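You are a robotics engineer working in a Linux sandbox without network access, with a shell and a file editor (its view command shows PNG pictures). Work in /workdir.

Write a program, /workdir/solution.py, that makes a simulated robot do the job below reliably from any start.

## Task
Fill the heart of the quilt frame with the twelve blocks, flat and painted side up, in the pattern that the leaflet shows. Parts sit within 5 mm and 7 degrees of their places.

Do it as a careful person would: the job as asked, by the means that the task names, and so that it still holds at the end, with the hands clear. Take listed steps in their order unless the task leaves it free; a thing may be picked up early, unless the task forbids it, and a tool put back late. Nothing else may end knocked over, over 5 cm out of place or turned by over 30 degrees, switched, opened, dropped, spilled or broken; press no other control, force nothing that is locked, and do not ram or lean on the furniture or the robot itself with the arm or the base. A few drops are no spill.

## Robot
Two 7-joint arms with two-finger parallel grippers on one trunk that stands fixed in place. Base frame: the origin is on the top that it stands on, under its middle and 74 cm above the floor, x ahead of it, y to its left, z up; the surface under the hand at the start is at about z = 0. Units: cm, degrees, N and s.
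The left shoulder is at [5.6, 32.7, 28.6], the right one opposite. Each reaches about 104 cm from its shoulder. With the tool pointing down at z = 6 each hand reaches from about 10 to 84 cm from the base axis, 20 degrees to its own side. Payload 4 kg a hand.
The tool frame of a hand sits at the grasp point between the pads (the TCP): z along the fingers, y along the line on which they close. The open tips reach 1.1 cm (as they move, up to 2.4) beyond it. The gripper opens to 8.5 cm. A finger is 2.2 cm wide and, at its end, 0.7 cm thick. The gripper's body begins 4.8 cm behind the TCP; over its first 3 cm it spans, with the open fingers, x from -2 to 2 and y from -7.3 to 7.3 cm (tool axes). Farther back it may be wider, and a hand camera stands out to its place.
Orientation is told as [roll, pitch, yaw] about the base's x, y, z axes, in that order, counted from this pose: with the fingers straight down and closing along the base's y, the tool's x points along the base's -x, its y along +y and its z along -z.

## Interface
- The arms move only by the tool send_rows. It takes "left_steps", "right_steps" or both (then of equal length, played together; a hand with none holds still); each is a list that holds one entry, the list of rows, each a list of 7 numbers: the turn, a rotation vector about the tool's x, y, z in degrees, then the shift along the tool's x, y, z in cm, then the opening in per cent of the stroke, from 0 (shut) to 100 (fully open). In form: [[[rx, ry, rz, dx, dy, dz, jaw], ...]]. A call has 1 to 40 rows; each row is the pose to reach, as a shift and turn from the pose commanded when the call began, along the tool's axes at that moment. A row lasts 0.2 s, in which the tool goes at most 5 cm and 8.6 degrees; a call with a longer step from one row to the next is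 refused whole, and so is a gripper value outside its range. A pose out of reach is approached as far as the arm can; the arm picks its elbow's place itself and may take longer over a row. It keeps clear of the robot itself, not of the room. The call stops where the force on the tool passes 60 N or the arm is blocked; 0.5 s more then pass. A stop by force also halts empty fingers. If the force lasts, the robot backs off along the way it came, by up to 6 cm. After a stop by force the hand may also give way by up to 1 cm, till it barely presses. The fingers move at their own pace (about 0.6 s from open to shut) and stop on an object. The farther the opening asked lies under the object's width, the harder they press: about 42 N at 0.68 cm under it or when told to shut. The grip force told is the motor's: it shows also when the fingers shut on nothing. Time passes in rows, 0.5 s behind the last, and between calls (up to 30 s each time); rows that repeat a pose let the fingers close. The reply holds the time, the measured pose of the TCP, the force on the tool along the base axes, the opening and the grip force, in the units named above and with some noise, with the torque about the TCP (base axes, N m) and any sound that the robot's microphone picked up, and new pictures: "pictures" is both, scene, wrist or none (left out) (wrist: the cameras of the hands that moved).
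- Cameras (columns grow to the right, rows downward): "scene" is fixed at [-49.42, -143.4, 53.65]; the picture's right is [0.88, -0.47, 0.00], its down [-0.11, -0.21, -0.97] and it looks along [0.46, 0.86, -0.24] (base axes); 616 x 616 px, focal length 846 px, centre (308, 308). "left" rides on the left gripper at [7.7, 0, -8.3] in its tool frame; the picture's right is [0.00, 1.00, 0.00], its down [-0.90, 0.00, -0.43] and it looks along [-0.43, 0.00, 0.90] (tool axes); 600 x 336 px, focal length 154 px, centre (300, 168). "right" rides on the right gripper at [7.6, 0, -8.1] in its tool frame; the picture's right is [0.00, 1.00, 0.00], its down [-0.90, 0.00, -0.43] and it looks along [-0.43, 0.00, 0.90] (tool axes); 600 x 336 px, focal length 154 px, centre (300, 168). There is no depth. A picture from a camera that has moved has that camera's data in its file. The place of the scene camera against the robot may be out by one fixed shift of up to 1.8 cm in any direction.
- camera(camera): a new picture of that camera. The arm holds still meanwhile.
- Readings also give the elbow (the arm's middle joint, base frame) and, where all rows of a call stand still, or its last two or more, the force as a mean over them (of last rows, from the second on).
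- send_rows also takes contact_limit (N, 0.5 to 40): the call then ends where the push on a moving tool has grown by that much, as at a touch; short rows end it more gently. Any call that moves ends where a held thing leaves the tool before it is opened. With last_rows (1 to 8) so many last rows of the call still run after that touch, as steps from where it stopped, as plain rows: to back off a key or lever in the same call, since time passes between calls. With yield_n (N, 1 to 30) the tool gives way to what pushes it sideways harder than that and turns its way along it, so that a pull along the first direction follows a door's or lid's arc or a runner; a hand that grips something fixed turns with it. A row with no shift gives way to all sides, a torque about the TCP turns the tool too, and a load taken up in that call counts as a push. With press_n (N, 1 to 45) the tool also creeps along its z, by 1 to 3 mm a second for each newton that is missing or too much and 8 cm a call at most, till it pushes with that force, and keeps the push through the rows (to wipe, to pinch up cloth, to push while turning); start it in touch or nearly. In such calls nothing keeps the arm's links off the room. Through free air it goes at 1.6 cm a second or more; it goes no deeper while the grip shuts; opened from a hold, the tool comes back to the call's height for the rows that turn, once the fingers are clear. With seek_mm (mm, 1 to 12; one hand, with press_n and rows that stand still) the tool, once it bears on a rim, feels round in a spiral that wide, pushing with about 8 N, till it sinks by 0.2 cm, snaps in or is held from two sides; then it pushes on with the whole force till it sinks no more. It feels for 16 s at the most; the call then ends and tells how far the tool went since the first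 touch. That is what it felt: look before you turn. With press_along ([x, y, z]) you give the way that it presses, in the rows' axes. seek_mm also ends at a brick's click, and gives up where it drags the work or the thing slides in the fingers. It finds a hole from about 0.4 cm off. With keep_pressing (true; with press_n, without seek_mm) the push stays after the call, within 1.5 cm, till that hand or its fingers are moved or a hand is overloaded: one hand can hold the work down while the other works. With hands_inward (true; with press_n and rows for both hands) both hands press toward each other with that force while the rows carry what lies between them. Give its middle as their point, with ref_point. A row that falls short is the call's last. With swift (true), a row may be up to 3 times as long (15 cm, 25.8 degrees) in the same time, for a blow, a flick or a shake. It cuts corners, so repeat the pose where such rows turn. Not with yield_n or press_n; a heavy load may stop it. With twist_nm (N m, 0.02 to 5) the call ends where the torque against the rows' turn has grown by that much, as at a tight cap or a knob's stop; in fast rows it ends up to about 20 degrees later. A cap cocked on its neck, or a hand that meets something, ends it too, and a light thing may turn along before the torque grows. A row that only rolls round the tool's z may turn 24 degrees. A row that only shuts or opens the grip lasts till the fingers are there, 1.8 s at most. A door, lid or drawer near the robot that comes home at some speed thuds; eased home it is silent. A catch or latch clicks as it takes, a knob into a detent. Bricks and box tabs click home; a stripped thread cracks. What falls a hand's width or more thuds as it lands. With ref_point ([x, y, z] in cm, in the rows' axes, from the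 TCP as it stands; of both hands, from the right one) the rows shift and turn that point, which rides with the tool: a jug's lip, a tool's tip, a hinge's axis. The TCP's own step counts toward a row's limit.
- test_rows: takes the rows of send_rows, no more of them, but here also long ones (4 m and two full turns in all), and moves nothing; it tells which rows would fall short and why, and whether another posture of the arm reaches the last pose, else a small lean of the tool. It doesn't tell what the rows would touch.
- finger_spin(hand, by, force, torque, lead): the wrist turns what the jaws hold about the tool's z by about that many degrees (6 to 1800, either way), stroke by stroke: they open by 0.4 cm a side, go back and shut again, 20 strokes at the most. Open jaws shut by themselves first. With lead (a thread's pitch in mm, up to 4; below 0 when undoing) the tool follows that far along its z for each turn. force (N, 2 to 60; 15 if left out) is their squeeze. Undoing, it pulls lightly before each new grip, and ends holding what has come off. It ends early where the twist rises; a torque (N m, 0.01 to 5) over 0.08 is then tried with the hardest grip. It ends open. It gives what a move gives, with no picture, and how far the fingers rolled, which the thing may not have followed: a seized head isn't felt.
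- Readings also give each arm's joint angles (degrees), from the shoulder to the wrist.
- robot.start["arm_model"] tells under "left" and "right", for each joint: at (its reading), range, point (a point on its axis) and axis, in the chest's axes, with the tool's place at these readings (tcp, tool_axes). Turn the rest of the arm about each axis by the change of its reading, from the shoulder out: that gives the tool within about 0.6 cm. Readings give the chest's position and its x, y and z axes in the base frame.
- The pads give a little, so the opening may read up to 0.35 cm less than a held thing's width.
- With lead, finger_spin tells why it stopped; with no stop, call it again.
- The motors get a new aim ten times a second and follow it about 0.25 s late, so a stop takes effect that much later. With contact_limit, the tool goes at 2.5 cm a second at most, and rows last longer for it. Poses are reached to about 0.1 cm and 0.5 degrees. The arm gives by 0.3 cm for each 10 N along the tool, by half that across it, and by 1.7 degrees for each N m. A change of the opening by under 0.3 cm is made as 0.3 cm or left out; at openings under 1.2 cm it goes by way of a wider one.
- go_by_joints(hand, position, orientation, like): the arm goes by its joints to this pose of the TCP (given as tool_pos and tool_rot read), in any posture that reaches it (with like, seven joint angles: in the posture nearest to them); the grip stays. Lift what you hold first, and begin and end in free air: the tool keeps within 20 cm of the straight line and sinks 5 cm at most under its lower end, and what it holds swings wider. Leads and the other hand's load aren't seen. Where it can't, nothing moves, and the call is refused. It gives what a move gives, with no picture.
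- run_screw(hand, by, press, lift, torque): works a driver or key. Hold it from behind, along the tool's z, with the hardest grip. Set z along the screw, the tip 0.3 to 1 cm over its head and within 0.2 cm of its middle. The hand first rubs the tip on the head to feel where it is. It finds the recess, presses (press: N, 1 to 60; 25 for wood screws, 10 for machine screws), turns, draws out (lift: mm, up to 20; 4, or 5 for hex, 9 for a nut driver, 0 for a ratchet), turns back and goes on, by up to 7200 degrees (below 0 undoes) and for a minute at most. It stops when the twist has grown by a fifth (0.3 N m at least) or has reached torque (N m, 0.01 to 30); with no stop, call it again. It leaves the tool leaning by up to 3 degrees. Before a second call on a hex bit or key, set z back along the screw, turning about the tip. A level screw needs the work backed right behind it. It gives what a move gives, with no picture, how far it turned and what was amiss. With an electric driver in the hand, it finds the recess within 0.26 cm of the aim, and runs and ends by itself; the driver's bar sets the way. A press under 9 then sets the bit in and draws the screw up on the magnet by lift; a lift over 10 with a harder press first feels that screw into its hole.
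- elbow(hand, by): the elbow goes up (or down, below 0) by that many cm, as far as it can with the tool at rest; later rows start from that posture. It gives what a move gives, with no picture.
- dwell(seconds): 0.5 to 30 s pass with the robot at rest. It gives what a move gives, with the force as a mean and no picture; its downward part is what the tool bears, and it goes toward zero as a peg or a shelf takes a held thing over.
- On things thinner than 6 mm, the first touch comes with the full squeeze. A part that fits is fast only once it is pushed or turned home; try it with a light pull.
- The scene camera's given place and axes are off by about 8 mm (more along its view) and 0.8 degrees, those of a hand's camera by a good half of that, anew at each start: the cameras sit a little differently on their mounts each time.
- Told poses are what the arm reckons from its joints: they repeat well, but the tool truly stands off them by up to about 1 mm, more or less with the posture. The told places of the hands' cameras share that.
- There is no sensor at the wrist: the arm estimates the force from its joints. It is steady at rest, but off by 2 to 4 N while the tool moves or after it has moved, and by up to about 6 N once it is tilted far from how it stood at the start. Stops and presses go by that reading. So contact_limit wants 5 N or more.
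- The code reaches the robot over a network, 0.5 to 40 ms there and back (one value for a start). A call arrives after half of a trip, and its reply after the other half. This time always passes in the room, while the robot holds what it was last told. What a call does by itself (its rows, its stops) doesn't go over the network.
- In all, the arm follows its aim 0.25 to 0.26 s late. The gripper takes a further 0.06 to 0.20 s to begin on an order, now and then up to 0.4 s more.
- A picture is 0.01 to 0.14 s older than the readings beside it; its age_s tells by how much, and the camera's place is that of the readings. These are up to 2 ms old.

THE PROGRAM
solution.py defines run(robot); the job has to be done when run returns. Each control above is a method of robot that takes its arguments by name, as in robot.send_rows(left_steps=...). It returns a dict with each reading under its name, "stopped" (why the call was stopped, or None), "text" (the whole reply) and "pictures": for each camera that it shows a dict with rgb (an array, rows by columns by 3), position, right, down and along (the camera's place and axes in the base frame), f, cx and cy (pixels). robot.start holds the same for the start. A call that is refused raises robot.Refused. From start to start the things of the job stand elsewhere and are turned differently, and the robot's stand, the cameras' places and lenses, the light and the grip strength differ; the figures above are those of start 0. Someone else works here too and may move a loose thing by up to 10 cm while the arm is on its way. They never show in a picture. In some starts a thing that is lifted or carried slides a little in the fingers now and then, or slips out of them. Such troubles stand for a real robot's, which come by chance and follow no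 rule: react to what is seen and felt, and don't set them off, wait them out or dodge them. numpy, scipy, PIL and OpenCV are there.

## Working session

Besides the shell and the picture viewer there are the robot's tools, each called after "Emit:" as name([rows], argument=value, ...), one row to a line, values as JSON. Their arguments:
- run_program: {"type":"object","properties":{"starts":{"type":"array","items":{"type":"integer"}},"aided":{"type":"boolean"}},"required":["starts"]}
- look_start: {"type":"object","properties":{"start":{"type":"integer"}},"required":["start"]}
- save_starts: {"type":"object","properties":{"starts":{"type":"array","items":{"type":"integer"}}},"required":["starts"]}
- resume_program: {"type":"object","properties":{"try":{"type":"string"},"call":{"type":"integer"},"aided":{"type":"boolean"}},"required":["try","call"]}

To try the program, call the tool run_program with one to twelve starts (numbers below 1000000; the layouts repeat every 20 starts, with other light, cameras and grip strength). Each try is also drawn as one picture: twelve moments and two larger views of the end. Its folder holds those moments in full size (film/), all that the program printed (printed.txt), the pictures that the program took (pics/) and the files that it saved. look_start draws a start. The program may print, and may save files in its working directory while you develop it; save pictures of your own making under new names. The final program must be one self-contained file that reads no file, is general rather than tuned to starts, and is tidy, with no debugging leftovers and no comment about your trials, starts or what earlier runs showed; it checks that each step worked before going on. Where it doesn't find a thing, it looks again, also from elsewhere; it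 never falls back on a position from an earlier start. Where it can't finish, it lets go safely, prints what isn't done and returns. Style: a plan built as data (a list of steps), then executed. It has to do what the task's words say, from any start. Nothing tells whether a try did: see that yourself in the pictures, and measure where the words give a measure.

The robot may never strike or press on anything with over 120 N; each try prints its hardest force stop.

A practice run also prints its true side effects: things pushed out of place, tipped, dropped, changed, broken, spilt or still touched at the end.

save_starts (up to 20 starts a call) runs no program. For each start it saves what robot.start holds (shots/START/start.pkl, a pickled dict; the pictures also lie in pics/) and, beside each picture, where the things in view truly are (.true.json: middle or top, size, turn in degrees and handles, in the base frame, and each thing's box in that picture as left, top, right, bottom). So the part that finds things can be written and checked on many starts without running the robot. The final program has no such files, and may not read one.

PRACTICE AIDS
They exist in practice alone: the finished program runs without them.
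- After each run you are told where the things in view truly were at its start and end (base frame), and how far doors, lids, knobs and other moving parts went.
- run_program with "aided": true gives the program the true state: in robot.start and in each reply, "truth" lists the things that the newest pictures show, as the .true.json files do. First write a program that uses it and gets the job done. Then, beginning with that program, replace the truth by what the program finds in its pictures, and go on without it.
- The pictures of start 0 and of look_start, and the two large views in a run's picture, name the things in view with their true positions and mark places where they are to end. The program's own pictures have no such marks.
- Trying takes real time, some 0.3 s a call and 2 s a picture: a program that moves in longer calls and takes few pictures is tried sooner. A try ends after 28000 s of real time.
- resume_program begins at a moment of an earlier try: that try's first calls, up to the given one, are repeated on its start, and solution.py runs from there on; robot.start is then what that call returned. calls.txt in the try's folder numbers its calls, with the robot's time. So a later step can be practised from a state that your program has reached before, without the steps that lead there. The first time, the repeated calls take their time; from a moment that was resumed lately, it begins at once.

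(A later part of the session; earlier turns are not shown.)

```bash
cd /workdir && sed -i 's|self.clear = np.zeros(MAP.shape\[:2\], bool)      # where the table has been seen bare, or bearing the job.s things|self.clear = np.zeros(MAP.shape[:2], bool)      # where the table is seen to bear nothing but the job'"'"'s things|' src/g_survey.py && ./build.sh final && python3 tmp/lint.py; awk 'length > 120 {print FILENAME": "FNR": "length}' solution.py; grep -n "self.clear = " solution.py; sed -n 900,1355p solution.py
```

```text
unused def run
unused arg edges eye
1363:        self.clear = np.zeros(MAP.shape[:2], bool)      # where the table is seen to bear nothing but the job's things
        beyond = points[..., :2] - self.corner
        return (beyond[..., 0] > -self.TABLE_DEPTH) & (beyond.max(-1) < 0)

    def height(self, points):
        """Over the things that lie on the table."""
        height = points[..., 2] - self.CLUTTER
        if self.frame is None:
            return height
        return np.minimum(height, box_distance(carried(np.linalg.inv(self.frame), points), 0, [*BORDER[2], RIM]))


MARGIN = 2.0        # to everything, on the way
CRUISE = 5.1        # the hand and its load stay above this level on the way
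EFFORT = np.array([1, 1, 0.7, 0.8, 0.4, 0.5, 0.25])
# Detours are sought by shifting the tool and by nudging the joints.
SHIFTS = np.array(list(itertools.product((-6, 0, 6), (-6, 0, 6), (0, 3, 9))))
NUDGES = np.random.default_rng(0).normal(size=(130, 7)) * [35, 16, 35, 14, 0, 0, 0]


def effort(first, second):
    return np.linalg.norm((first - second) * EFFORT, axis=-1)


def swung(joints):
    """How far the elbow is swung to the side."""
    return np.minimum(abs(joints[:, 2]), 180 - abs(joints[:, 2])) * abs(np.sin(np.radians(joints[:, 1])))


def ends_of(tools, load):
    """The corners of the fingertips and of the block between them, for each pose of the tool."""
    ends = raised(rectangle(1.1, 3.2), FINGERTIP)
    if load:
        ends = np.r_[ends, carried(load.block(np.eye(4)), load.kind.corners)]
    return ends @ tools[:, :3, :3].transpose(0, 2, 1) + tools[:, None, :3, 3]


class Arm:
    """One arm with its hand and camera: where it may go, and the calls that take it there.

    One arm works at a time; the other waits in its home posture.
    """

    def __init__(self, robot, side, room):
        self.robot, self.side, self.room = robot, side, room
        self.chain = Chain(robot.start["arm_model"][side], np.array(robot.start["chest position"]))
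        self.other = None
        self.load = None        # the grip on the block in the fingers
        self.jaw = 100.0
        self.offset = 0.0       # how much higher than told the hand truly stands, as the mean of so many feels
        self.feels = 0
        self.note(robot.start)
        self.aim = self.tool    # the pose last commanded
        self.home = self.joints
        self.camera = Camera(between(self.tool, told_place(robot.start["pictures"][side])))
        self.first_view = View(robot.start["pictures"][side], self.camera, self.opening)
        self.stops = self.postures_over(range(12, 60, 10), range(-72, 80, 12), (13, 25))

    # -------- planning

    def postures_over(self, *grid):
        return self.chain.postures([pose(*spot) @ DOWN for spot in itertools.product(*grid)], range(-75, 76, 25))[1]

    def body(self, joints):
        """Balls (x, y, z, radius) that cover the arm and its column in that posture."""
        return np.r_[self.chain.column, np.c_[self.chain.balls(joints)[0][0], RADII]]

    def clearance(self, joints, others, load=None):
        """For each posture: the least gap to the room and the other balls, and the lowest level of fingers and load."""
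        centres, tools = self.chain.balls(joints)
        gaps = np.minimum(self.room.distance(centres), ball_distance(centres, others) - 1) - RADII
        gaps[:, BUT_FINGERS] = np.minimum(gaps, self.room.height(centres) - RADII)[:, BUT_FINGERS]
        hand = centres[:, BEYOND_FOREARM]
        to_upper_arm = np.linalg.norm(hand[:, :, None] - centres[:, None, UPPER_ARM], axis=-1) - RADII[UPPER_ARM]
        own = np.minimum(ball_distance(hand, self.chain.column), to_upper_arm.min(2)) - RADII[BEYOND_FOREARM]
        ends = ends_of(tools, load)
        beside = np.minimum(self.room.distance(ends), ball_distance(ends, np.r_[others, self.chain.column]))
        return np.c_[gaps, own, beside].min(1), ends[..., 2].min(1)

    def passable(self, firsts, lasts, others, load=None, ends=None):
        """Whether the joints can go straight from the first postures to the last; near the ends, less room will do."""
        firsts, lasts = np.broadcast_arrays(np.atleast_2d(firsts), lasts)
        counts = (effort(firsts, lasts) / 2).astype(int) + 2
        joints = np.concatenate([np.linspace(a, b, n) for a, b, n in zip(firsts, lasts, counts)])
        gaps, levels = self.clearance(joints, others, load)
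        least_gap, least_level = MARGIN, CRUISE
        if ends is not None:
            end_gaps, end_levels = self.clearance(ends, others, load)
            least_gap = np.minimum(MARGIN, (end_gaps + 0.03 * effort(joints[:, None], ends)).min(1))
            least_level = min(CRUISE, end_levels.min() - 0.1)
        return np.logical_and.reduceat((gaps > least_gap - 0.2) & (levels > least_level), np.cumsum(counts) - counts)

    def attainable(self, joints):
        """Leave out postures that take a joint nearly all round, or the upper arm through a blocked vertical."""
        upright = self.chain.shoulder + np.outer(np.arange(0, self.chain.upper, 3), [0, 0, 1])
        blocked = self.room.distance(upright).min() < RADII[UPPER_ARM].max() + 1 + MARGIN
        return (abs(joints - self.home)[:, [0, 2]].max(1) < 200) & ~(blocked & (joints[:, 1] * self.joints[1] < 0))

    def working_postures(self):
        levels = self.chain.forward(self.stops)[0][:, 2, 3]
        low = self.stops[(swung(self.stops) < 30) & (levels < 15) & self.attainable(self.stops)]
        return low[self.clearance(low, self.other.chain.column)[0] > MARGIN]

    def choose_home(self):
        """Choose a posture that is little in the other arm's way, and from which this one gets to its work easily."""
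        others = self.other.body(self.other.joints)
        y = self.chain.shoulder[1]
        homes = self.postures_over(range(4, 50, 9), y + np.sign(y) * np.arange(-12, 40, 10), (28, 42, 56))
        homes[:, 6] = self.joints[6]
        gap = self.clearance(homes, others)[0]
        homes, gap = (values[(gap > MARGIN) & self.attainable(homes)] for values in (homes, gap))
        needed = self.other.chain.balls(self.other.working_postures())[0][:, ::2]
        crowding = [np.clip(8 - (ball_distance(needed, self.body(home)) - RADII[::2]).min(1), 0, 8).mean()
                    for home in homes]
        costs = (300 * np.array(crowding) + 0.4 * effort(homes, self.joints) + 0.5 * swung(homes)
                 + 8 * np.maximum(5 - gap, 0) + np.maximum(25 - self.chain.slack(homes), 0))
        best, working = np.argsort(costs)[:40], self.working_postures()
        for i in best:
            nearest = working[np.argsort(effort(working, homes[i]))[:12]]
            costs[i] -= 120 * np.sqrt(self.passable(homes[i], nearest, self.other.chain.column).mean())
        reachable = (home for home in homes[np.argsort(costs)[:8]] if self.route(self.joints, home, others))
        self.home = next(reachable, self.joints)

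    def options(self, goals, *onward):
        """The postures at the goals from which rows get on to the onward poses: each one's goal, joints and cost."""
        others = self.other.body(self.other.home)
        which, joints = self.chain.postures(goals)
        gap, slack, later = self.clearance(joints, others)[0], self.chain.slack(joints), joints
        for poses in onward:
            later, reached = self.chain.follow(later, np.reshape(poses, (-1, 4, 4))[which])
            gap = np.where(reached, np.minimum(gap, self.clearance(later, others)[0]), -1)
            slack = np.minimum(slack, self.chain.slack(later))
        cost = 14 * np.maximum(3.5 - gap, 0) ** 2 + 0.4 * np.maximum(18 - slack, 0) ** 2 + 0.3 * swung(joints)
        good = (gap > 0.6) & (slack > 5) & self.attainable(joints)
        return which[good], joints[good], cost[good]

    def route(self, start, goal, others, load=None):
        """Postures between which the joints can go straight from the start to the goal, or None."""
        def passable(firsts, lasts):
            return self.passable(firsts, lasts, others, load, np.array([start, goal]))

        def first_passable(ways):
            ways = ways[np.argsort(effort(ways[:, 1:], ways[:, :-1]).sum(1))[:200]]
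            for some in np.split(ways, range(20, len(ways), 20)):
                for leg in range(ways.shape[1] - 1):
                    some = some[passable(some[:, leg], some[:, leg + 1])] if len(some) else some
                if len(some):
                    return list(some[0, 1:])
            return None

        def free_stops(near, count):
            tool = self.chain.forward(near)[0][0]
            nudged = near + NUDGES
            moved = np.tile(tool, (len(nudged), 1, 1))
            moved[:, :3, 3] = self.chain.forward(nudged)[0][:, :3, 3]
            moved[:len(SHIFTS), :3, 3], nudged[:len(SHIFTS)] = tool[:3, 3] + SHIFTS, near
            beside, reached = self.chain.follow(nudged, moved)
            stops = np.r_[beside[reached], np.c_[self.stops[:, :6], np.full(len(self.stops), near[6])]]
            stops = stops[np.argsort(effort(stops, near))[:4 * count]]
            return stops[(self.clearance(stops, others, load)[0] > MARGIN) & (self.chain.slack(stops) > 3)][:count]

        def length(way):
            return effort(np.array([start, *way[:-1]]), way).sum()

        if self.clearance(goal, others, load)[0][0] < 0.3:
            return None
        if passable(start, goal)[0]:
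            return [goal]
        outs, middles, ins = (free_stops(near, 120) for near in (start, (start + goal) / 2, goal))
        ways = [first_passable(np.array([(start, stop, goal) for stop in np.r_[outs, middles, ins]]).reshape(-1, 3, 7))]
        if len(outs) and len(ins) and not (ways[0] and length(ways[0]) < 1.3 * effort(start, goal) + 20):
            pairs = itertools.product(outs[passable(start, outs)], ins[passable(goal, ins)])
            ways.append(first_passable(np.array([(start, *pair, goal) for pair in pairs]).reshape(-1, 4, 7)))
        return min((way for way in ways if way), key=length, default=None)

    def legs(self, start, goal):
        """The joints' straight way between two postures, in parts along which the tool goes nearly straight too."""
        path = self.chain.forward(np.linspace(start, goal, 13))[0][:, :3, 3]
        bulge = np.linalg.norm(path - np.linspace(path[0], path[-1], 13), axis=1).max()
        if bulge < 12 and path[:, 2].min() > path[[0, -1], 2].min() - 3:
            return [goal]
        return self.legs(start, (start + goal) / 2) + self.legs((start + goal) / 2, goal)

    def reaches(self, goal):
        """Whether rows can take the tool to a goal nearby."""
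        joints, reached = self.chain.follow(self.joints, goal)
        gap = self.clearance(joints, self.other.body(self.other.joints))[0]
        return reached[0] and self.chain.slack(joints)[0] > 1 and gap[0] > -0.5

    # -------- moving

    def note(self, reply):
        self.joints = np.array(reply[f"{self.side}_joint angles"], float)
        self.tool = lifted(pose(*reply[f"{self.side}_tool_pos"], *reply[f"{self.side}_tool_rot"]) @ DOWN, self.offset)
        self.opening = reply[f"{self.side}_gripper_width"]

    def learn_height(self, high):
        """Correct the hand's height by a face that it has met that much too high; give the part that remains."""
        self.feels += 1
        by = -high / self.feels
        self.offset += by
        self.tool, self.aim = lifted(self.tool, by), lifted(self.aim, by)
        # The camera's calibration has made up for that much till now.
        self.camera.error = between(self.camera.mount, lifted(self.camera.mount, by)) @ self.camera.error
        return high + by

    def look(self):
        view = View(self.robot.camera(camera=self.side)["pictures"][self.side], self.camera, self.opening, self.offset)
        self.tool = view.tool
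        return view

    def order(self, goal, control, arguments):
        """Call a control that takes the tool to the goal; tell why it stopped early, or None.

        A call that is stopped only for a block that has been let go, or whose loss is known, is made again.
        """
        for _ in range(2):
            try:
                reply = control(**arguments())
            except self.robot.Refused as refusal:
                raise NoWay(f"the {self.side} arm refuses a move: {refusal}") from None
            self.note(reply)
            stopped = reply["stopped"]
            self.aim = self.tool if stopped else goal
            if self.load and self.opening < self.load.width - 0.45:
                lost, self.load = self.load, None
                raise Slipped(lost.kind, lost.block(self.tool)[:2, 3])
            if not (stopped and "left the tool" in stopped):
                break
        return stopped

    def go_home(self):
        if effort(self.joints, self.home) > 12:
            self.go(self.home)

    def travel(self, goal):
        """Go to a posture through free air, once the other arm is out of the way."""
        self.other.go_home()
        self.go(goal)

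    def go(self, goal):
        self.rise()
        way = self.route(self.joints, goal, self.other.body(self.other.joints), self.load)
        if not way:
            raise NoWay(f"the {self.side} arm finds no free way")
        for joints in [joints for leg in zip([self.joints, *way], way) for joints in self.legs(*leg)]:
            self.swing(joints)

    def swing(self, goal, halvings=3):
        """Go straight by the joints; in parts, where the robot refuses the whole."""
        aim = self.chain.forward(goal)[0][0]
        place = numbers(aim @ DOWN).tolist()
        arguments = dict(hand=self.side, position=place[:3], orientation=place[3:], like=goal.tolist())
        try:
            if stopped := self.order(lifted(aim, self.offset), self.robot.go_by_joints, lambda: arguments):
                raise Trouble(stopped)
        except NoWay:
            if not halvings:
                raise
            for part in ((self.joints + goal) / 2, goal):
                self.swing(part, halvings - 1)

    def rise(self, spare=0.6):
        """Lift the fingers and their load to where they pass over everything on the table."""
        lack = CRUISE + spare - ends_of(self.aim[None], self.load)[..., 2].min()
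        if lack > 0.5 and (stopped := self.steer(lifted(self.aim, lack), step=1.5)):
            raise Trouble(stopped)

    def steer(self, *goals, step=2.0, rest=0, **limits):
        """Take the tool along straight lines through the goals; tell why it stopped early, or None."""
        def arguments():
            rows = [np.zeros(6)]
            for goal in goals:
                move = between(self.aim, goal)
                row = np.r_[Rotation.from_matrix(move[:3, :3]).as_rotvec(degrees=True), move[:3, 3]]
                turn, shift = np.split(row - rows[-1], 2)
                count = int(max(np.linalg.norm(turn) / 5, np.linalg.norm(shift) / step)) + 1
                rows += list(np.linspace(rows[-1], row, count + 1)[1:])
            rows = rows[1:] + rows[-1:] * rest
            return {f"{self.side}_steps": [[[*row.tolist(), self.jaw] for row in rows]], **limits}

        return self.order(goals[-1], self.robot.send_rows, arguments)

    def set_opening(self, opening):
        """Open or shut the fingers where the hand stands."""
        jaw = float(np.clip(opening / JAW, 0, 100))
        if jaw != self.jaw:
            self.jaw = jaw
            self.steer(self.aim, rest=3)


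# ---------------------------------------------------------------- how to take a block and where to let it go

BITE = 0.55         # the fingers take only the top of a block, so that they stay above its neighbours in the frame
SPARE = 1.4         # the fingers open this much wider than a block
TILTS = {0: 0, 10: 20, -10: 28, 20: 50, -20: 85, 30: 120, -30: 220, 42: 260}     # the hand's lean and its cost
LAYING_TILTS = (0, 10, -10, 20, -20, 30)


@dataclass(eq=False)
class Grip:
    kind: Kind
    place: np.ndarray       # of the tool, in the block's axes
    width: float
    cost: float

    def block(self, tool):
        return tool @ np.linalg.inv(self.place)

    def low(self, block):
        return block @ self.place

    def high(self, block):
        return lifted(block @ self.place, max(CRUISE + 0.6 - self.kind.lowest(block), 3))

    @property
    def bite(self):
        """How far the fingertips reach under the painted face."""
        return -carried(self.place, raised(rectangle(1.1, 1), FINGERTIP))[:, 2].min()

    def fits(self, block, relief):
        """Whether the open fingers stay above the things beside the block."""
        across = self.width / 2 + np.linspace(0.1, SPARE / 2 + 0.9, 5)
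        tips = carried(self.low(block), np.array(list(itertools.product(
            np.linspace(-1.1, 1.1, 6), np.r_[across, -across], (FINGERTIP, FINGERTIP - 1.5)))))
        return (tips[:, 2] > relief.level(tips) + 0.05).all()


def grips_of(kind, tilts=TILTS):
    """The ways to take a flat block across its width, with the hand leaning along its length."""
    grips = []
    shifts = (0, -2, 2) if np.sort(abs(kind.outline[:, 0]))[0] > 3.2 else (0,)
    for yaw, shift, tilt in itertools.product(range(0, 360, 90 if len(kind.turns) == 4 else 180), shifts, tilts):
        side = 1 if tilt >= 0 else -1
        lowest_corner = pose(yaw=yaw) @ pose(shift + side * 1.1 * np.exp(-abs(tilt) / 20), 0, -BITE, pitch=tilt)
        place = lowest_corner @ pose(-side * 1.1, 0, FINGERTIP) @ DOWN
        grips.append(Grip(kind, place, kind.width, TILTS[tilt] + 15 * abs(shift)))
    return grips


def any_grips_of(kind, block, relief):
    """The ways to take a block by any two opposite faces, however it lies."""
    pairs = [(np.eye(4), kind.width), (pose(roll=90), THICK)] + [(pose(yaw=90), kind.width)] * (len(kind.turns) == 4)
    grips = []
    for (axes, width), pitch, yaw in itertools.product(pairs, range(0, 360, 15), (0, 180)):
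        towards = pose(z=-THICK / 2) @ axes @ pose(pitch=pitch) @ pose(yaw=yaw)
        surface = 1 / abs(towards[:3, 2] / [abs(kind.outline[:, 0]).min(), kind.width / 2, THICK / 2]).max()
        lean = slope(block @ towards)
        if lean < 70 and surface < 2.4:
            deepest_first = (
                Grip(kind, towards @ pose(z=surface - depth + FINGERTIP) @ DOWN, width, 0.03 * lean ** 2 + cost)
                for depth, cost in ((1.0, 0), (0.7, 20), (0.45, 60)))
            grips += itertools.islice((grip for grip in deepest_first if grip.fits(block, relief)), 1)
    return grips


def attitudes_of(kind):
    """The ways to let a block go on the table. Each costs the more, the less likely the block then comes to lie flat.

    From an edge of its underside it falls flat, or, tilted past its balance, on its side; from a tip it falls anyhow.
    """
    attitudes = [(pose(), 0), (pose(roll=180), 2500)]
    for angle, cost in ((25, 200), (45, 700), (65, 750), (92, 950), (105, 1100)):
        attitudes += [(pose(pitch=angle), cost), (pose(pitch=-angle), cost)]
    for start, end in sides_of(kind.outline):
        turn = pose(yaw=np.degrees(np.arctan2(*(end - start)[1::-1])))
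        along, inward, _ = (kind.middle - start) @ turn[:3, :3]
        if 0.5 < along < np.linalg.norm(end - start) - 0.5:
            balance = np.degrees(np.arctan2(inward, THICK / 2))
            costs = {20: 50, balance - 16: 200, balance - 7: 300, 90: 900, 172 - balance: 1200}
            attitudes += [(pose(roll=angle) @ turn.T, cost) for angle, cost in costs.items()]
    return [(lifted(lean, -kind.lowest(lean)), cost) for lean, cost in attitudes]


@dataclass(eq=False)
class Move:
    """One arm takes a block with one grip, from a posture over it to a posture over the target."""
    arm: Arm
    grip: Grip
    target: np.ndarray
    over_source: np.ndarray
    over_target: np.ndarray
    cost: float

    def has_way(self):
        arm, others = self.arm, self.arm.other.body(self.arm.other.home)
        return (arm.route(arm.joints, self.over_source, others)
                and arm.route(self.over_source, self.over_target, others, self.grip))


def moves_of(arms, grips, source, targets, extra_costs=None):
    """The ways to bring a block from the source to one of the targets with one of the grips, the easiest first."""
    moves = []
    for arm in arms:
        taken, over_source, source_cost = arm.options([g.high(source) for g in grips], [g.low(source) for g in grips])
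        source_cost = source_cost + 0.15 * effort(over_source, arm.joints)
        pairs = [(i, j) for i in np.unique(taken) for j, target in enumerate(targets)
                 if slope(grips[i].low(target) @ DOWN) < 65]
        left, over_target, target_cost = arm.options([grips[i].high(targets[j]) for i, j in pairs],
                                                     [grips[i].low(targets[j]) for i, j in pairs])
        for pair in np.unique(left):
            i, j = pairs[pair]
            firsts, lasts = over_source[taken == i], over_target[left == pair]
            costs = source_cost[taken == i, None] + target_cost[left == pair] + 0.5 * effort(firsts[:, None], lasts)
            a, b = np.unravel_index(np.argmin(costs), costs.shape)
            cost = costs[a, b] + grips[i].cost + (extra_costs[j] if extra_costs else 0)
            moves.append(Move(arm, grips[i], targets[j], firsts[a], lasts[b], cost))
    return sorted(moves, key=lambda move: move.cost)


def touching(point, tool):
    """The pose, turned like the tool, in which the shut fingertips rest on a level face around the point."""
    tips = raised(rectangle(1.1, 0.7), SHUT_FINGERTIP) @ tool[:3, :3].T
    bearing = np.average(tips, 0, np.exp((tips[:, 2].min() - tips[:, 2]) / 0.1))
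    return pose(*(point - [*bearing[:2], tips[:, 2].min()] - tool[:3, 3])) @ tool


def way_in(slot, laid, eagerness):
    """Two places in the frame: where a block sinks clear of the laid blocks, and where it then sinks clear of the rim.

    The laid blocks stand higher than the rim, so between the two the block can push them aside. With more eagerness
    it keeps farther from both.
    """
    shifts = np.stack(np.meshgrid(*[np.linspace(-0.9, 0.9, 91)] * 2), -1).reshape(-1, 2)
    off, outline = np.linalg.norm(shifts, axis=1), slot.kind.lying(slot.place)
    to_blocks, to_rim = (np.min([separation(outline, other, shifts) for other in others] + [np.ones(len(shifts))], 0)
                         for others in (laid, sides_of(HEART)[..., :2]))
    first = np.minimum(to_blocks, 0.45 * eagerness) - 0.2 * off
    second = np.minimum(to_rim, 0.25 * eagerness) - 0.25 * off + 0.15 * np.minimum(to_blocks, 0.05)
    return [pose(*shifts[np.argmax(score)]) @ slot.place for score in (first, second)]


# ---------------------------------------------------------------- what lies where

AHEAD = np.array([35.0, 0.0])       # the looking begins here, in front of the robot, as long as no frame has been seen
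# For a camera's calibration, around a spot near the frame: farther from the shoulder, aside and high.
VIEWPOINTS = [(-10, 0, 21), (2, 11, 16), (2, -11, 16), (8, 0, 19), (-8, -12, 15), (-8, 12, 15), (14, 8, 17)]


@dataclass(eq=False)
class Block:
    """A block that lies flat on the table."""
    kind: Kind
    place: np.ndarray
    grain: float = np.inf       # of the picture that showed it


@dataclass(eq=False)
class Stray:
    """A block that may lie anyhow near a spot."""
    kind: Kind
    spot: np.ndarray


class Survey:
    """What is known of the table, and the looking that keeps it up to date."""
```

```bash
cd /workdir && cp solution.py tmp/final_031.py && md5sum solution.py && sed -n 1355,1720p solution.py
```

```text
0f5ca795cafa86f61f571c4ea6458d18  solution.py

    def __init__(self, room, arms):
        self.room, self.arms = room, arms
        self.overviews = [arm.first_view for arm in arms]
        self.loose = []
        self.strays = []
        self.lost = []          # strays that have been looked for in vain
        self.laid = {}          # for each filled slot, its block's place in the frame
        self.clear = np.zeros(MAP.shape[:2], bool)      # where the table is seen to bear nothing but the job's things

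    def look_at(self, spot, height, arms, earlier=(), slant=0):
        """Take a picture from about slant cm beside a spot, if possible turned otherwise than the earlier ones."""
        ways = np.array([*itertools.product(range(0, 360, 45), (-10, -2, 6, 14), (-16, -8, 0, 8, 16), [0]),
                         *itertools.product(range(0, 360, 45), (2, 14), (-24, -12, 12, 24), [5])])
        goals = [pose(*spot, height, yaw=yaw) @ pose(*shift) @ DOWN for yaw, *shift in ways]
        askew = 0.8 * (ways[:, 1] - 4) ** 2 + (0.4 + 0.1 * slant) * (ways[:, 2] - slant) ** 2 + 30 * ways[:, 3]
        for view in earlier:
            askew += 8 * np.maximum(80 - abs((ways[:, 0] - numbers(view.tool @ DOWN)[5] + 180) % 360 - 180), 0)
        choices = []
        for arm in arms:
            which, joints, costs = arm.options(goals)
            choices += zip(costs + askew[which] + 0.4 * effort(joints, arm.joints), itertools.repeat(arm), joints)
        for _, arm, joints in sorted(choices, key=lambda choice: choice[0])[:60:10]:
            with suppress(NoWay):
                arm.travel(joints)
                return arm.look()
        raise NoWay("no hand gets over that spot")

    # -------- the room and the cameras

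    def find_furniture(self, views):
        self.room.corner = find_corner(views)
        self.room.leaflets = find_leaflets(views, self.room.corner)
        if self.room.frame is None:
            self.room.frame = find_frame(views, self.room.bodies())

    def size_up_room(self):
        """Find the walls, the leaflets and the frame, and a place for each arm to wait in."""
        self.find_furniture(self.overviews)
        for arm in self.arms:
            arm.choose_home()

    def calibrate_camera(self, arm):
        """Look at the same things from several sides, and work out how the hand's camera sits on its mount."""
        base = arm.chain.shoulder[:2]
        middle = AHEAD if self.room.frame is None else self.room.frame[:2, 3]
        outward = unit(middle - base)
        reach = np.clip(np.linalg.norm(middle - base) - 6, 36, 52)
        views = []
        for farther, aside, height in VIEWPOINTS:
            spot = base + outward * (reach + farther) + outward[::-1] * [-aside, aside]
            with suppress(NoWay):
                views.append(self.look_at(spot, height, [arm], views[-2:]))
                self.overviews.append(views[-1])
                self.find_furniture(self.overviews)
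                if len(views) >= 3 and all([self.refine_camera(arm, views) for _ in range(3)][1:]):
                    return
        raise Trouble(f"the {arm.side} camera's pictures don't agree")

    def refine_camera(self, arm, views):
        sightings = [seen for view in views for seen in find_blocks(view, self.room.bodies())]
        for view in views if self.room.frame is not None else []:
            if apart(view.eye, self.room.frame) < 35:
                seen = fit(view, FRAME, self.room.frame, (1, 1, 1, 1, 1, 3), view.hidden(self.room.bodies()[1:]), WIDE)
                if seen.agreement() > 0.7 and seen.edges.sought > 60:
                    seen.place = level(seen.place, 0)
                    sightings.append(seen)
        groups = gather(sightings, 2.2 if arm.camera.calibrated else 3.5)
        doubt = calibrate(arm.camera, groups)
        arm.camera.calibrated = doubt.max() < 0.15
        for group in groups:
            if group[0].shape is FRAME:
                self.room.frame = group[0].place
        return arm.camera.calibrated

    def take_stock(self):
        """Go through the pictures again with the calibrated cameras, and look for what they don't show."""
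        self.room.doubt = 0.2
        self.size_up_room()
        if all(self.sight_frame(view) is None for view in reversed(self.overviews)):
            self.find_frame_again()
        for view in self.overviews:
            self.take_in(view)
        self.search(~self.clear, lambda: not any(map(self.lacks, KINDS)))

    # -------- the frame and the blocks in it

    def leaflets(self):
        return [leaflet_corners(foot) for foot in self.room.leaflets]

    def loads(self):
        return [carried(arm.load.block(arm.tool), arm.load.kind.corners) for arm in self.arms if arm.load]

    def sight_frame(self, view):
        """The frame's pose as this picture has it, which takes out what the arm is off by in this posture; or None."""
        if self.room.frame is None:
            return None
        laid = [carried(self.room.frame @ place, slot.kind.corners) for slot, place in self.laid.items()]
        hidden = view.hidden(self.leaflets() + self.loads() + laid)
        for reaches in (NEAR, WIDE):
            seen = fit(view, FRAME, self.room.frame, (0.5, 0.5, 0.1, 0.1, 0.1, 2), hidden, reaches)
            if seen.agreement() > 0.65 and seen.doubt[:2].max() < 0.09:
                self.room.frame = level(seen.place, 0)
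                return seen.place
        return None

    def find_frame_again(self):
        """Look for the frame from higher up, around where it last was."""
        near = AHEAD if self.room.frame is None else self.room.frame[:2, 3]
        views = []
        for shift in ((0, 0), (0, 10), (0, -10), (-10, 0), (0, 35), (0, -35), (0, 60)):
            with suppress(NoWay):
                views.append(self.look_at(near + shift, 20, self.arms, views[-1:]))
                if (frame := find_frame(views, self.leaflets() + self.loads())) is not None:
                    self.room.frame = frame
                if self.sight_frame(views[-1]) is not None:
                    return
        raise Trouble("the frame is not to be seen")

    def check_laid(self, view, frame):
        """Measure the blocks in the frame and take those that lie amiss for strays; give the slots seen to be right."""
        hidden, right = view.hidden(self.loads()), []
        for slot, place in list(self.laid.items()):
            seen = fit(view, slot.kind, frame @ place, (0.15, 0.15, 0.02, 0.05, 0.05, 2), hidden, (2.5, 1.5))
            if seen.grain > 0.16 or seen.edges.sought < 20:
                continue
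            agreement = seen.agreement(2 * PLAY)
            if agreement < 0.9:
                shifted = fit(view, slot.kind, frame @ place, (0.5, 0.5, 0.02, 0.05, 0.05, 6), hidden, WIDE)
                if shifted.agreement(2 * PLAY) > agreement + 0.1:
                    seen, agreement = shifted, shifted.agreement(2 * PLAY)
            new = level(between(frame, seen.place), FLOOR + THICK)
            if agreement > 0.75 and seen.doubt[:2].max() < 0.04:
                self.laid[slot] = new
                right.append(slot)
            if agreement < 0.6 or not slot.holds(self.laid[slot]):
                self.distrust(slot)
        return [slot for slot in right if slot in self.laid]

    def distrust(self, slot):
        self.strays.append(Stray(slot.kind, (self.room.frame @ self.laid.pop(slot))[:2, 3]))

    def inspect(self):
        """Look at the heart from several sides till every block has been seen to lie right; tell whether all do."""
        unseen, views = set(SLOTS), []
        while unseen and len(views) < 5 and not self.strays:
            spot = np.mean([(self.room.frame @ slot.place)[:2, 3] for slot in unseen], 0)
            views.append(self.look_at(spot, 13, self.arms, views[-2:]))
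            if (frame := self.sight_frame(views[-1])) is None:
                self.find_frame_again()
            else:
                unseen -= set(self.check_laid(views[-1], frame))
        for slot in unseen if not self.strays else ():
            self.distrust(slot)
        return not self.strays

    # -------- the blocks on the table

    def take_in(self, view):
        """Bring the list of loose blocks and the map of the clear table up to date; give the blocks in sight."""
        bodies = self.room.bodies() + self.loads()
        table = view.colours["table"] & ~view.hidden(bodies)

        def gone(block):
            column, row = np.round(view.pixels(block.place[:3, 3])).astype(int)
            patch = table[max(row - 1, 0):max(row + 2, 0), max(column - 1, 0):max(column + 2, 0)]
            return view.grain(block.place[:3, 3]) < 0.3 and patch.sum() > 7

        self.loose = [block for block in self.loose if not gone(block)]
        sightings = find_blocks(view, bodies)
        for seen in sightings:
            known = [block for block in self.loose if apart(block.place, seen.place) < 2.2]
            if all(seen.grain < 1.3 * block.grain or apart(block.place, seen.place) > 1 for block in known):
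                self.loose = [block for block in self.loose if block not in known]
                self.loose.append(Block(seen.shape, seen.place, seen.grain))
        self.clear |= (view.chart("table", 0, bodies) > 0.5) | (self.relief().level(MAP) > 0)
        return sightings

    def look_again(self, arm, block):
        """Look at a block from over it; give it as it now lies, or None if it is no longer there as it was."""
        view = arm.look()
        self.take_in(view)
        kind, hidden = block.kind, view.hidden(self.room.bodies())
        found = [other for other in self.loose if other.kind is kind and apart(other.place, block.place) < 1.2]
        self.loose = [other for other in self.loose if other not in found]
        guess = kind.like(found[0].place, block.place) if found else block.place
        seen = fit(view, kind, guess, (0.3, 0.3, 0.02, 0.01, 0.01, 4), hidden)
        change = numbers(between(block.place, seen.place))
        if seen.agreement() < 0.65 or seen.doubt[:2].max() > 0.12:
            self.strays.append(Stray(kind, block.place[:2, 3]))
            return None
        self.loose.append(Block(kind, level(seen.place, THICK), seen.grain))
        return self.loose[-1] if abs(change[5]) < 8 else None

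    def work_area(self):
        """The cells of the map where blocks may lie."""
        beyond = MAP - self.room.corner
        area = self.room.on_table(MAP) & (beyond[..., 1] > -105)
        return area & (self.room.distance(raised(MAP, 1.0)) > 0) & (self.room.height(raised(MAP, 3.0)) > 0)

    def search(self, cells, found):
        """Look at those cells of the map, first where most of them are, till something is found; give that."""
        cells = cells & self.work_area()
        for count in range(14):
            if found() or not cells.any():
                break
            promise = cv2.GaussianBlur(cells.astype(np.float32), (0, 0), 5 / CELL) * cells
            spot = MAP.reshape(-1, 2)[np.argmax(promise)]
            cells &= np.linalg.norm(MAP - spot, axis=-1) > 11
            with suppress(NoWay):
                view = self.look_at(spot, 17 + count % 3 * 2, self.arms)
                self.take_in(view)
                cells &= view.chart("table", 0, self.room.bodies()) < 0.5
        return found()

    def find(self, kind):
        """The loose blocks of that kind. If none is known, look at what hasn't been seen yet, and then everywhere."""
        for cells in (~self.clear, True):
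            if blocks := self.search(cells, lambda: [block for block in self.loose if block.kind is kind]):
                return blocks
        raise Trouble(f"no {kind.name} block is to be seen")

    def relief(self, without=None):
        """The frame and the blocks that are known to lie flat."""
        frame = self.room.frame
        loose = [(block.kind.lying(block.place), THICK, block.kind.colour, "wood")
                 for block in self.loose if block is not without]
        laid = [(slot.kind.lying(frame @ place), FLOOR + THICK, slot.kind.colour, "wood")
                for slot, place in self.laid.items()]
        border, heart = (carried(frame, raised(outline, 0))[:, :2] for outline in (BORDER, HEART))
        return Relief([*loose, (border, RIM, "dark", "dark"), (heart, FLOOR, "wood", "wood"), *laid])

    def free_spots(self, radius, near, count):
        """Spots of bare table in the open, where both arms get to if possible, the handiest first."""
        free = self.clear & self.work_area() & (self.relief().level(MAP) == 0)
        for stray in self.strays:
            free &= np.linalg.norm(MAP - stray.spot, axis=-1) > 5
        width = cv2.distanceTransform(free.astype(np.uint8), cv2.DIST_L2, 5) * CELL
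        cramped = np.maximum(14 - self.room.distance(raised(MAP, 12.0)), 0)
        costs = 0.3 * np.linalg.norm(MAP - near, axis=-1) + 4 * cramped
        for arm in self.arms:
            costs += np.maximum(abs(np.linalg.norm(MAP - arm.chain.shoulder[:2], axis=-1) - 48) - 16, 0)
        costs = np.where(width > radius, costs + 3 * np.maximum(radius + 3 - width, 0), np.inf)
        spots = []
        while len(spots) < count and np.isfinite(costs.min()):
            spots.append(MAP.reshape(-1, 2)[np.argmin(costs)])
            costs[np.linalg.norm(MAP - spots[-1], axis=-1) < 8] = np.inf
        return spots

    def lacks(self, kind):
        """Whether a block of that kind is not accounted for."""
        known = [*self.loose, *self.laid, *(arm.load for arm in self.arms if arm.load)]
        return sum(thing.kind is kind for thing in known) < sum(slot.kind is kind for slot in SLOTS)

    def recall_lost(self):
        self.strays += [stray for stray in self.lost if self.lacks(stray.kind)]
        self.lost = []

    def locate(self, stray):
        """Look at a stray from several sides; give its pose, or None if it lies flat on the table or is not there."""
        kind, views, sightings = stray.kind, [], []

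        def doubtful(block):
            """A block that is raised or tilted seems to lie elsewhere from each side."""
            return (block.kind is kind and np.linalg.norm(block.place[:2, 3] - stray.spot) < STRAY_RANGE
                    and sum(apart(block.place, seen.place) < 0.45 for seen in sightings) < 2)

        for height in (15, 14, 13):
            views.append(self.look_at(stray.spot, height, self.arms, views, slant=8))
            if np.linalg.norm(stray.spot - self.room.frame[:2, 3]) < 20:
                self.sight_frame(views[-1])
            sightings += self.take_in(views[-1])
            if len(views) > 1:
                self.loose = [block for block in self.loose if not doubtful(block)]
                if not self.lacks(kind):
                    return None
        place = find_stray(kind, stray.spot, views, self.relief(), self.leaflets(), self.clear)
        if place is not None and slope(place) < 6 and abs(place[2, 3] - THICK) < 0.35:
            self.loose.append(Block(kind, level(place, THICK)))
            return None
        return place


# ---------------------------------------------------------------- the job

ROUNDS = 30         # of work on one slot
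SETBACKS = 7        # that are borne on one slot
OVER_BARE_TABLE = Room.CLUTTER + 0.6     # the hand may go this much lower than planned where nothing lies
SQUEEZE = 1.0       # the fingers are told to shut this far under a block's width


class Job:
    """The handling of the blocks."""

    def __init__(self, robot):
        self.room = Room()
        left, right = self.arms = [Arm(robot, side, self.room) for side in ("left", "right")]
        left.other, right.other = right, left
        self.survey = Survey(self.room, self.arms)
        self.setbacks, self.easings = 0, Counter()

    # -------- taking and putting

    def gauge(self, arm, block):
        """From over a block, feel its top and go back; tell how much too high the hand has it in this posture."""
        over, opening = arm.aim, arm.jaw * JAW
        high = self.press(arm, touching(block.kind.top(block.place), over))
        high = arm.learn_height(high) if abs(high) < 0.6 else 0
        arm.steer(lifted(arm.aim, 1), over, step=1)
        arm.set_opening(opening)
        return high

    def pick(self, arm, grip, place):
        """From over a block, take it and lift it."""
        kind, low = grip.kind, grip.low(place)
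        stopped = arm.steer(low @ pose(z=-1.5)) or arm.steer(low, step=0.3, contact_limit=8)
        if not stopped:
            arm.set_opening(grip.width - SQUEEZE)
        width = arm.opening
        if stopped or abs(width - grip.width) > 0.3:
            self.survey.strays.append(Stray(kind, place[:2, 3]))
            self.let_go(arm, grip.width + SPARE)
            raise Trouble(stopped or f"the fingers shut to {width} cm on the {kind.name} block")
        # A square is counted so that its x axis runs between the fingers, like that of the others.
        turn = max(kind.turns, key=lambda turn: abs((turn @ grip.place)[1, 1]))
        arm.load = Grip(kind, turn @ grip.place, grip.width, grip.cost)
        arm.rise()

    def fetch(self, block, move):
        """Take a loose block over the move's target; tell whether it lay as the move expected."""
        arm, grip = move.arm, move.grip
        arm.set_opening(grip.width + SPARE)
        arm.travel(move.over_source)
        block = self.survey.look_again(arm, block)
        if block is None:
            return False
        high = self.gauge(arm, block)
        block = self.survey.look_again(arm, block)
        if block is None or not grip.fits(block.place, self.survey.relief(block)):
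            return False
        self.survey.loose.remove(block)
        self.pick(arm, grip, lifted(block.place, high))
        arm.travel(move.over_target)
        return True

    @staticmethod
    def let_go(arm, opening):
        """Open the fingers and draw them back."""
        arm.load = None
        arm.set_opening(opening)
        arm.steer(arm.aim @ pose(z=-1.8), step=0.6)

    def set_down(self, arm, target):
        """From over a target on the table, put the block in the fingers there."""
        grip = arm.load
        arm.steer(lifted(grip.low(grip.kind.like(target, grip.block(arm.tool))), -0.1), step=0.3, contact_limit=6)
        place = grip.block(arm.tool)
        self.let_go(arm, grip.width + SPARE)
        if slope(place) < 3 and place[2, 3] < THICK + 0.3:
            self.survey.loose.append(Block(grip.kind, level(place, THICK)))
        else:
            self.survey.strays.append(Stray(grip.kind, place[:2, 3]))
        arm.rise()

    def places_on_table(self, kind, near, count):
        spots = self.survey.free_spots(max(kind.radius + 1.5, 5), near[:2, 3], count)
```

```bash
cd /workdir && sed -n 1720,2040p solution.py
```

```text
        spots = self.survey.free_spots(max(kind.radius + 1.5, 5), near[:2, 3], count)
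        return [pose(*spot, yaw=yaw) for spot in spots for yaw in range(0, 360, 45)]

    def stands(self, kind, near, count):
        """Poses in which to let a block go on free spots, all raised by OVER_BARE_TABLE, and their costs."""
        choices = list(itertools.product(self.places_on_table(kind, near, count), attitudes_of(kind)))
        return ([lifted(place @ lean, OVER_BARE_TABLE) for place, (lean, _) in choices],
                [cost for _, (_, cost) in choices])

    def put_away(self, arm):
        """Put the block in the fingers on a free spot of the table, as nearly flat as the grip allows."""
        grip = arm.load
        stands, costs = map(np.array, self.stands(grip.kind, grip.block(arm.tool), 4))
        handy = [i for i, stand in enumerate(stands) if slope(grip.low(stand) @ DOWN) < 65]
        stands, costs = stands[handy], costs[handy]
        which, joints, awkward = arm.options(list(map(grip.high, stands)), list(map(grip.low, stands)))
        for i in np.argsort(costs[which] + awkward + 0.5 * effort(joints, arm.joints))[:120:10]:
            with suppress(NoWay):
                arm.travel(joints[i])
                return self.set_down(arm, lifted(stands[which[i]], -OVER_BARE_TABLE))
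        raise NoWay(f"there is no free spot for the {grip.kind.name} block")

    # -------- sliding with the fingertips

    def hover_to_slide(self, tops, shifts):
        """Take a hand over a block, ready for the first of the shifts that one can make; give arm, touch and shift.

        The first of the points on the block's top is over its middle; the others serve only for pulling.
        """
        tools = [pose(pitch=lean, yaw=yaw) @ DOWN
                 for yaw in range(0, 360, 15) for lean in (0, 12, -12, 25, -25, 40, 55, 65)]
        touches = np.array([touching(top, tool) for top in tops for tool in tools])
        highs, offsets = lifted(touches, max(CRUISE + 1.5 - tops[0][2], 2)), np.repeat(tops - tops[0], len(tools), 0)
        awkward = 600 * (1 + touches[:, 2, 2]) + 20 * np.linalg.norm(offsets, axis=1)
        usable = [(arm, np.unique(arm.options(highs, touches)[0])) for arm in self.arms]
        for shift in shifts:
            moved, choices = shift @ touches, []
            pulling = (offsets * unit((moved - touches)[:, :3, 3])).sum(1) >= 0.7 * np.linalg.norm(offsets, axis=1)
            for arm, some in usable:
                some = some[pulling[some]]
                which, joints, costs = arm.options(highs[some], touches[some], (touches + moved)[some] / 2, moved[some])
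                costs = costs + 0.3 * effort(joints, arm.joints) + awkward[some[which]]
                choices += zip(costs, itertools.repeat(arm), joints, some[which])
            for _, arm, joints, which in sorted(choices, key=lambda choice: choice[0])[:30:6]:
                with suppress(NoWay):
                    arm.set_opening(0)
                    arm.travel(joints)
                    return arm, touches[which], shift
        raise NoWay("no hand gets at the block")

    @staticmethod
    def press(arm, touch):
        """Lower the shut fingertips on a block; tell how much higher than expected they meet it, -inf if they don't."""
        arm.set_opening(0)
        met = (arm.steer(lifted(touch, 1.0), step=0.5, contact_limit=8)
               or arm.steer(lifted(touch, -0.8), step=0.12, contact_limit=8))
        return arm.tool[2, 3] - touch[2, 3] if met else -np.inf

    def slide(self, arm, touch, shift):
        """Move a block along under the fingertips, if they meet it."""
        if (high := self.press(arm, touch)) > -np.inf:
            pressing = lifted(touch, high - 0.3)
            arm.steer(pressing, step=0.15)
            for stage in np.linspace(pressing, shift @ pressing, 2 + int(apart(pressing, shift @ pressing) / 7.5))[1:]:
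                if arm.steer(stage, step=0.2, contact_limit=20):
                    break
        arm.steer(lifted(arm.aim, 1.5), step=0.75)

    def shifts_into_the_open(self, kind, place, relief):
        """The straight ways to slide a block, first those after which a hand takes it most easily."""
        columns = np.concatenate([arm.chain.column for arm in self.arms])
        points, top = carried(place, kind.skin), kind.top(place)

        def openness(points):
            return np.minimum(self.room.distance(points), ball_distance(points, columns))

        def overlap(points):
            return np.maximum(relief.level(points) - points[..., 2] - 0.25, 0).mean(-1).max()

        def ease(place):
            if slope(place) > 10:
                grips = any_grips_of(kind, place, relief)[::3]
            else:
                grips = [grip for grip in grips_of(kind, (0, 20, -20, 42)) if grip.fits(place, relief)]
            highs, lows = [grip.high(place) for grip in grips], [grip.low(place) for grip in grips]
            ways = [arm.options(highs, lows) for arm in self.arms]
            return min([700] + [grips[i].cost + cost for which, _, costs in ways for i, cost in zip(which, costs)])

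        scored = []
        for way, length in itertools.product(raised(COMPASS[::5], 0), (1.5, 4, 8, 14)):
            swept = points + np.linspace(0.5, length, 12)[:, None, None] * way
            if (overlap(swept) <= overlap(points) + 0.002 and self.room.on_table(swept).all()
                    and openness(swept).min() > min(openness(points).min(), 1) - 0.1):
                shift = pose(*length * way)
                headroom = min(openness(top[None] + length * way + [0, 0, 9])[0], 14)
                scored.append((ease(shift @ place) - 8 * headroom + 3 * length, shift))
        return [shift for _, shift in sorted(scored, key=lambda entry: entry[0])]

    def draw_out(self, block):
        """Slide a loose block that the fingers can't get around into the open."""
        kind, place = block.kind, block.place
        ends = [raised(kind.middle[:2] * 0.35 + corner * 0.65, 0) for corner in kind.outline if abs(corner[0]) > 3]
        shifts = self.shifts_into_the_open(kind, place, self.survey.relief(block))
        tops = np.array([kind.top(place), *(carried(place, end) for end in ends)])
        arm, touch, shift = self.hover_to_slide(tops, shifts)
        self.slide(arm, touch, shift)
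        self.survey.loose.remove(block)
        self.survey.strays.append(Stray(kind, (shift @ place)[:2, 3]))

    # -------- laying

    @staticmethod
    def measure_load(arm, view):
        """See that the block sits in the fingers as it was taken, and take up what little it is off."""
        grip = arm.load
        seen = fit(view, grip.kind, grip.block(arm.tool), (0.025, 0.02, 0.05, 0.1, 0.5, 0.3), view.hidden(margin=3))
        if seen.agreement() < 0.6:
            raise Trouble(f"the {grip.kind.name} block has slid in the fingers")
        grip.place = between(seen.place, arm.tool)

    def insert(self, arm, slot):
        """From over its slot, lower the block in the fingers beside the laid ones, push it up to them and sink it."""
        kind, grip, survey = slot.kind, arm.load, self.survey
        for eagerness in (1, 1.4, 0.6):
            view = arm.look()
            if (frame := survey.sight_frame(view)) is None:
                survey.find_frame_again()
                raise Trouble("the frame is not where it was")
            self.measure_load(arm, view)
            survey.check_laid(view, frame)
            if survey.strays:
                raise Trouble("a block in the frame lies amiss")
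            turn = between(frame @ slot.place, kind.like(frame @ slot.place, grip.block(arm.tool)))
            laid = [other.kind.lying(place) for other, place in survey.laid.items()]
            first, second, last = (frame @ place @ turn for place in (*way_in(slot, laid, eagerness), slot.place))
            if not arm.reaches(grip.low(last)):
                raise Trouble(f"the hand can't lay the {kind.name} block from here")
            deep = all(grip.fits(place, survey.relief()) for place in (second, last))
            height = 0.04 if deep else min(grip.bite + 0.08, RIM - FLOOR - 0.1)
            over_rim = RIM - FLOOR + 0.3
            arm.steer(grip.low(lifted(first, THICK + 0.4)), step=0.5)
            stopped = arm.steer(grip.low(lifted(first, over_rim)), step=0.25, contact_limit=7)
            if not stopped:
                arm.steer(grip.low(lifted(second, over_rim)), step=0.15, contact_limit=7)
                stopped = arm.steer(grip.low(lifted(second, height)), step=0.15, contact_limit=7)
            if not stopped or grip.block(arm.tool)[2, 3] < last[2, 3] + height + 0.05:
                break
            arm.rise()
        else:
            raise Trouble(f"the {slot.name} block meets something on its way in")
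        if deep:
            arm.steer(grip.low(lifted(last, height)), step=0.1, contact_limit=7)
        place = level(between(frame, grip.block(arm.tool) @ np.linalg.inv(turn)), FLOOR + THICK)
        survey.laid[slot] = place
        self.let_go(arm, grip.width + 0.6)
        self.press_home(arm, slot, frame @ place)

    def press_home(self, arm, slot, place):
        """Press on a block in its slot, and feel and see whether it lies flat there."""
        high = self.press(arm, touching(slot.kind.top(place), arm.aim))
        arm.rise(2)
        arm.set_opening(slot.kind.width + SPARE)
        if not -0.6 < high < 0.25:
            return self.survey.distrust(slot)
        view = arm.look()
        if (frame := self.survey.sight_frame(view)) is None:
            return self.survey.find_frame_again()
        self.survey.check_laid(view, frame)

    def easiest(self, moves):
        """The easiest of the moves for which the way is free; after each setback, another one."""
        moves = sorted(moves, key=lambda move: move.cost)[:12]
        skipped = self.setbacks % max(len(moves), 1)
        return next((move for move in moves[skipped:] + moves[:skipped] if move.has_way()), None)

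    def moves_into(self, slot, source, relief):
        grips = [grip for grip in grips_of(slot.kind, LAYING_TILTS) if grip.fits(source, relief)]
        return moves_of(self.arms, grips, source, [self.room.frame @ slot.place @ turn for turn in slot.kind.turns])

    def staging_move(self, block, slot, most):
        """A move to a free spot, from which the block gets to its slot at no more than that cost; or None."""
        relief = self.survey.relief(block)
        grips = [grip for grip in grips_of(block.kind) if grip.fits(block.place, relief)]
        targets = [lifted(place, THICK) for place in self.places_on_table(block.kind, block.place, 4)]
        best = {}
        for move in moves_of(self.arms, grips, block.place, targets):
            best.setdefault(id(move.target), move)
        moves = []
        for move in list(best.values())[:16]:
            onward = self.moves_into(slot, move.target, relief)
            if onward and onward[0].cost < most:
                move.cost += onward[0].cost
                moves.append(move)
        return self.easiest(moves)

    def advance(self, slot):
        """Bring a block into the slot, or else to where it can be taken there from."""
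        blocks = self.survey.find(slot.kind)
        sources = {move: block for block in blocks
                   for move in self.moves_into(slot, block.place, self.survey.relief(block))}
        move = self.easiest(sources)
        block = sources.get(move, blocks[self.setbacks % len(blocks)])
        cost = move.cost if move else np.inf
        if cost > 220 and (staging := self.staging_move(block, slot, cost - 80)):
            if self.fetch(block, staging):
                self.set_down(staging.arm, staging.target)
        elif not move:
            self.draw_out(block)
        elif self.fetch(block, move):
            self.insert(move.arm, slot)

    # -------- putting right

    def retrieve(self, stray):
        """Bring a stray one stage nearer to lying flat, in its slot or on the table."""
        kind, survey = stray.kind, self.survey
        place = survey.locate(stray)
        if place is None:
            survey.lost += [stray] * survey.lacks(kind)
            return survey.strays.remove(stray)
        stray.spot = kind.top(place)[:2]
        for slot in (slot for slot in SLOTS if slot.kind is kind and slot not in survey.laid):
            goal = kind.like(self.room.frame @ slot.place, place)
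            aligned, sunk = np.trace(between(goal, place)) > 3.85, place[2, 3] < goal[2, 3] + 1.2
            if aligned and sunk and apart(place, goal) < 2 and self.easings[slot] < 3:
                self.easings[slot] += 1
                return self.ease_in(stray, slot, place, goal)
        relief = survey.relief()
        move = self.easiest(moves_of(self.arms, any_grips_of(kind, place, relief), place, *self.stands(kind, place, 1)))
        if not move:
            shifts = self.shifts_into_the_open(kind, place, relief)
            return self.slide(*self.hover_to_slide(kind.top(place)[None], shifts))
        move.arm.set_opening(move.grip.width + SPARE)
        move.arm.travel(move.over_source)
        survey.strays.remove(stray)
        self.pick(move.arm, move.grip, place)
        move.arm.travel(move.over_target)
        self.set_down(move.arm, lifted(move.target, -OVER_BARE_TABLE))

    def ease_in(self, stray, slot, place, goal):
        """Slide a block that lies partly in its slot home, a little farther where it hangs on an edge."""
        kind = slot.kind
        downhill = unit(place[:2, 2]) * 0.2 if slope(place) > 2 else (0, 0)
        shift = pose(*downhill) @ level(goal, 0) @ np.linalg.inv(level(place @ pose(z=-THICK), 0))
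        arm, touch, shift = self.hover_to_slide(kind.top(place)[None], [shift])
        self.slide(arm, touch, shift)
        self.survey.strays.remove(stray)
        self.survey.laid[slot] = slot.place
        self.press_home(arm, slot, goal)

    # -------- the steps of the plan

    def lay(self, slot):
        """Fill a slot, and put right whatever goes wrong on the way."""
        self.setbacks, self.easings = 0, Counter()
        for _ in range(ROUNDS):
            holding = [arm for arm in self.arms if arm.load]
            empty = [due for due in SLOTS[:SLOTS.index(slot) + 1] if due not in self.survey.laid]
            try:
                if holding:
                    self.put_away(holding[0])
                elif self.survey.strays:
                    self.retrieve(self.survey.strays[-1])
                elif empty:
                    self.advance(empty[0])
                else:
                    return
            except Slipped as slip:
                print(f"Setback: {slip}.")
                self.survey.strays.append(Stray(slip.kind, slip.spot))
            except Trouble as trouble:
                print(f"Setback: {trouble}.")
                self.survey.recall_lost()
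                self.setbacks += 1
                if self.setbacks > SETBACKS:
                    raise
        raise Trouble("it doesn't come to lie in its slot")

    def check_pattern(self):
        for _ in range(3):
            if self.survey.inspect():
                return
            self.lay(SLOTS[-1])
        raise Trouble("not all blocks are seen to lie in their slots")

    def clear_hands(self):
        """Put down whatever the hands hold, and take them away from the work."""
        for arm in self.arms:
            with suppress(Trouble):
                if arm.load:
                    self.put_away(arm)
            with suppress(Trouble):
                if arm.load:
                    self.set_down(arm, level(arm.load.block(arm.tool), THICK))
            arm.rise(3)
        for arm in self.arms:
            with suppress(NoWay):
                arm.go_home()


def run(robot):
    job = Job(robot)
    survey, (left, right) = job.survey, job.arms
    plan = [("size up the room", survey.size_up_room),
            ("calibrate the right camera", survey.calibrate_camera, right),
            ("calibrate the left camera", survey.calibrate_camera, left),
            ("find the frame and the blocks", survey.take_stock),
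            *[(f"lay the {slot.name} block", job.lay, slot) for slot in SLOTS],
            ("check the pattern", job.check_pattern),
            ("take the hands away", job.clear_hands)]
    for done, (name, step, *arguments) in enumerate(plan):
        try:
            step(*arguments)
        except Exception as trouble:        # whatever it is, the hands have to let go safely
            print(f"Could not {name}: {trouble}.")
            print("Not done: " + "; ".join([name] + [later for later, *_ in plan[done + 1:-1]]) + ".")
            with suppress(Trouble):
                job.clear_hands()
            return
    print("All twelve blocks lie in the heart.")
```

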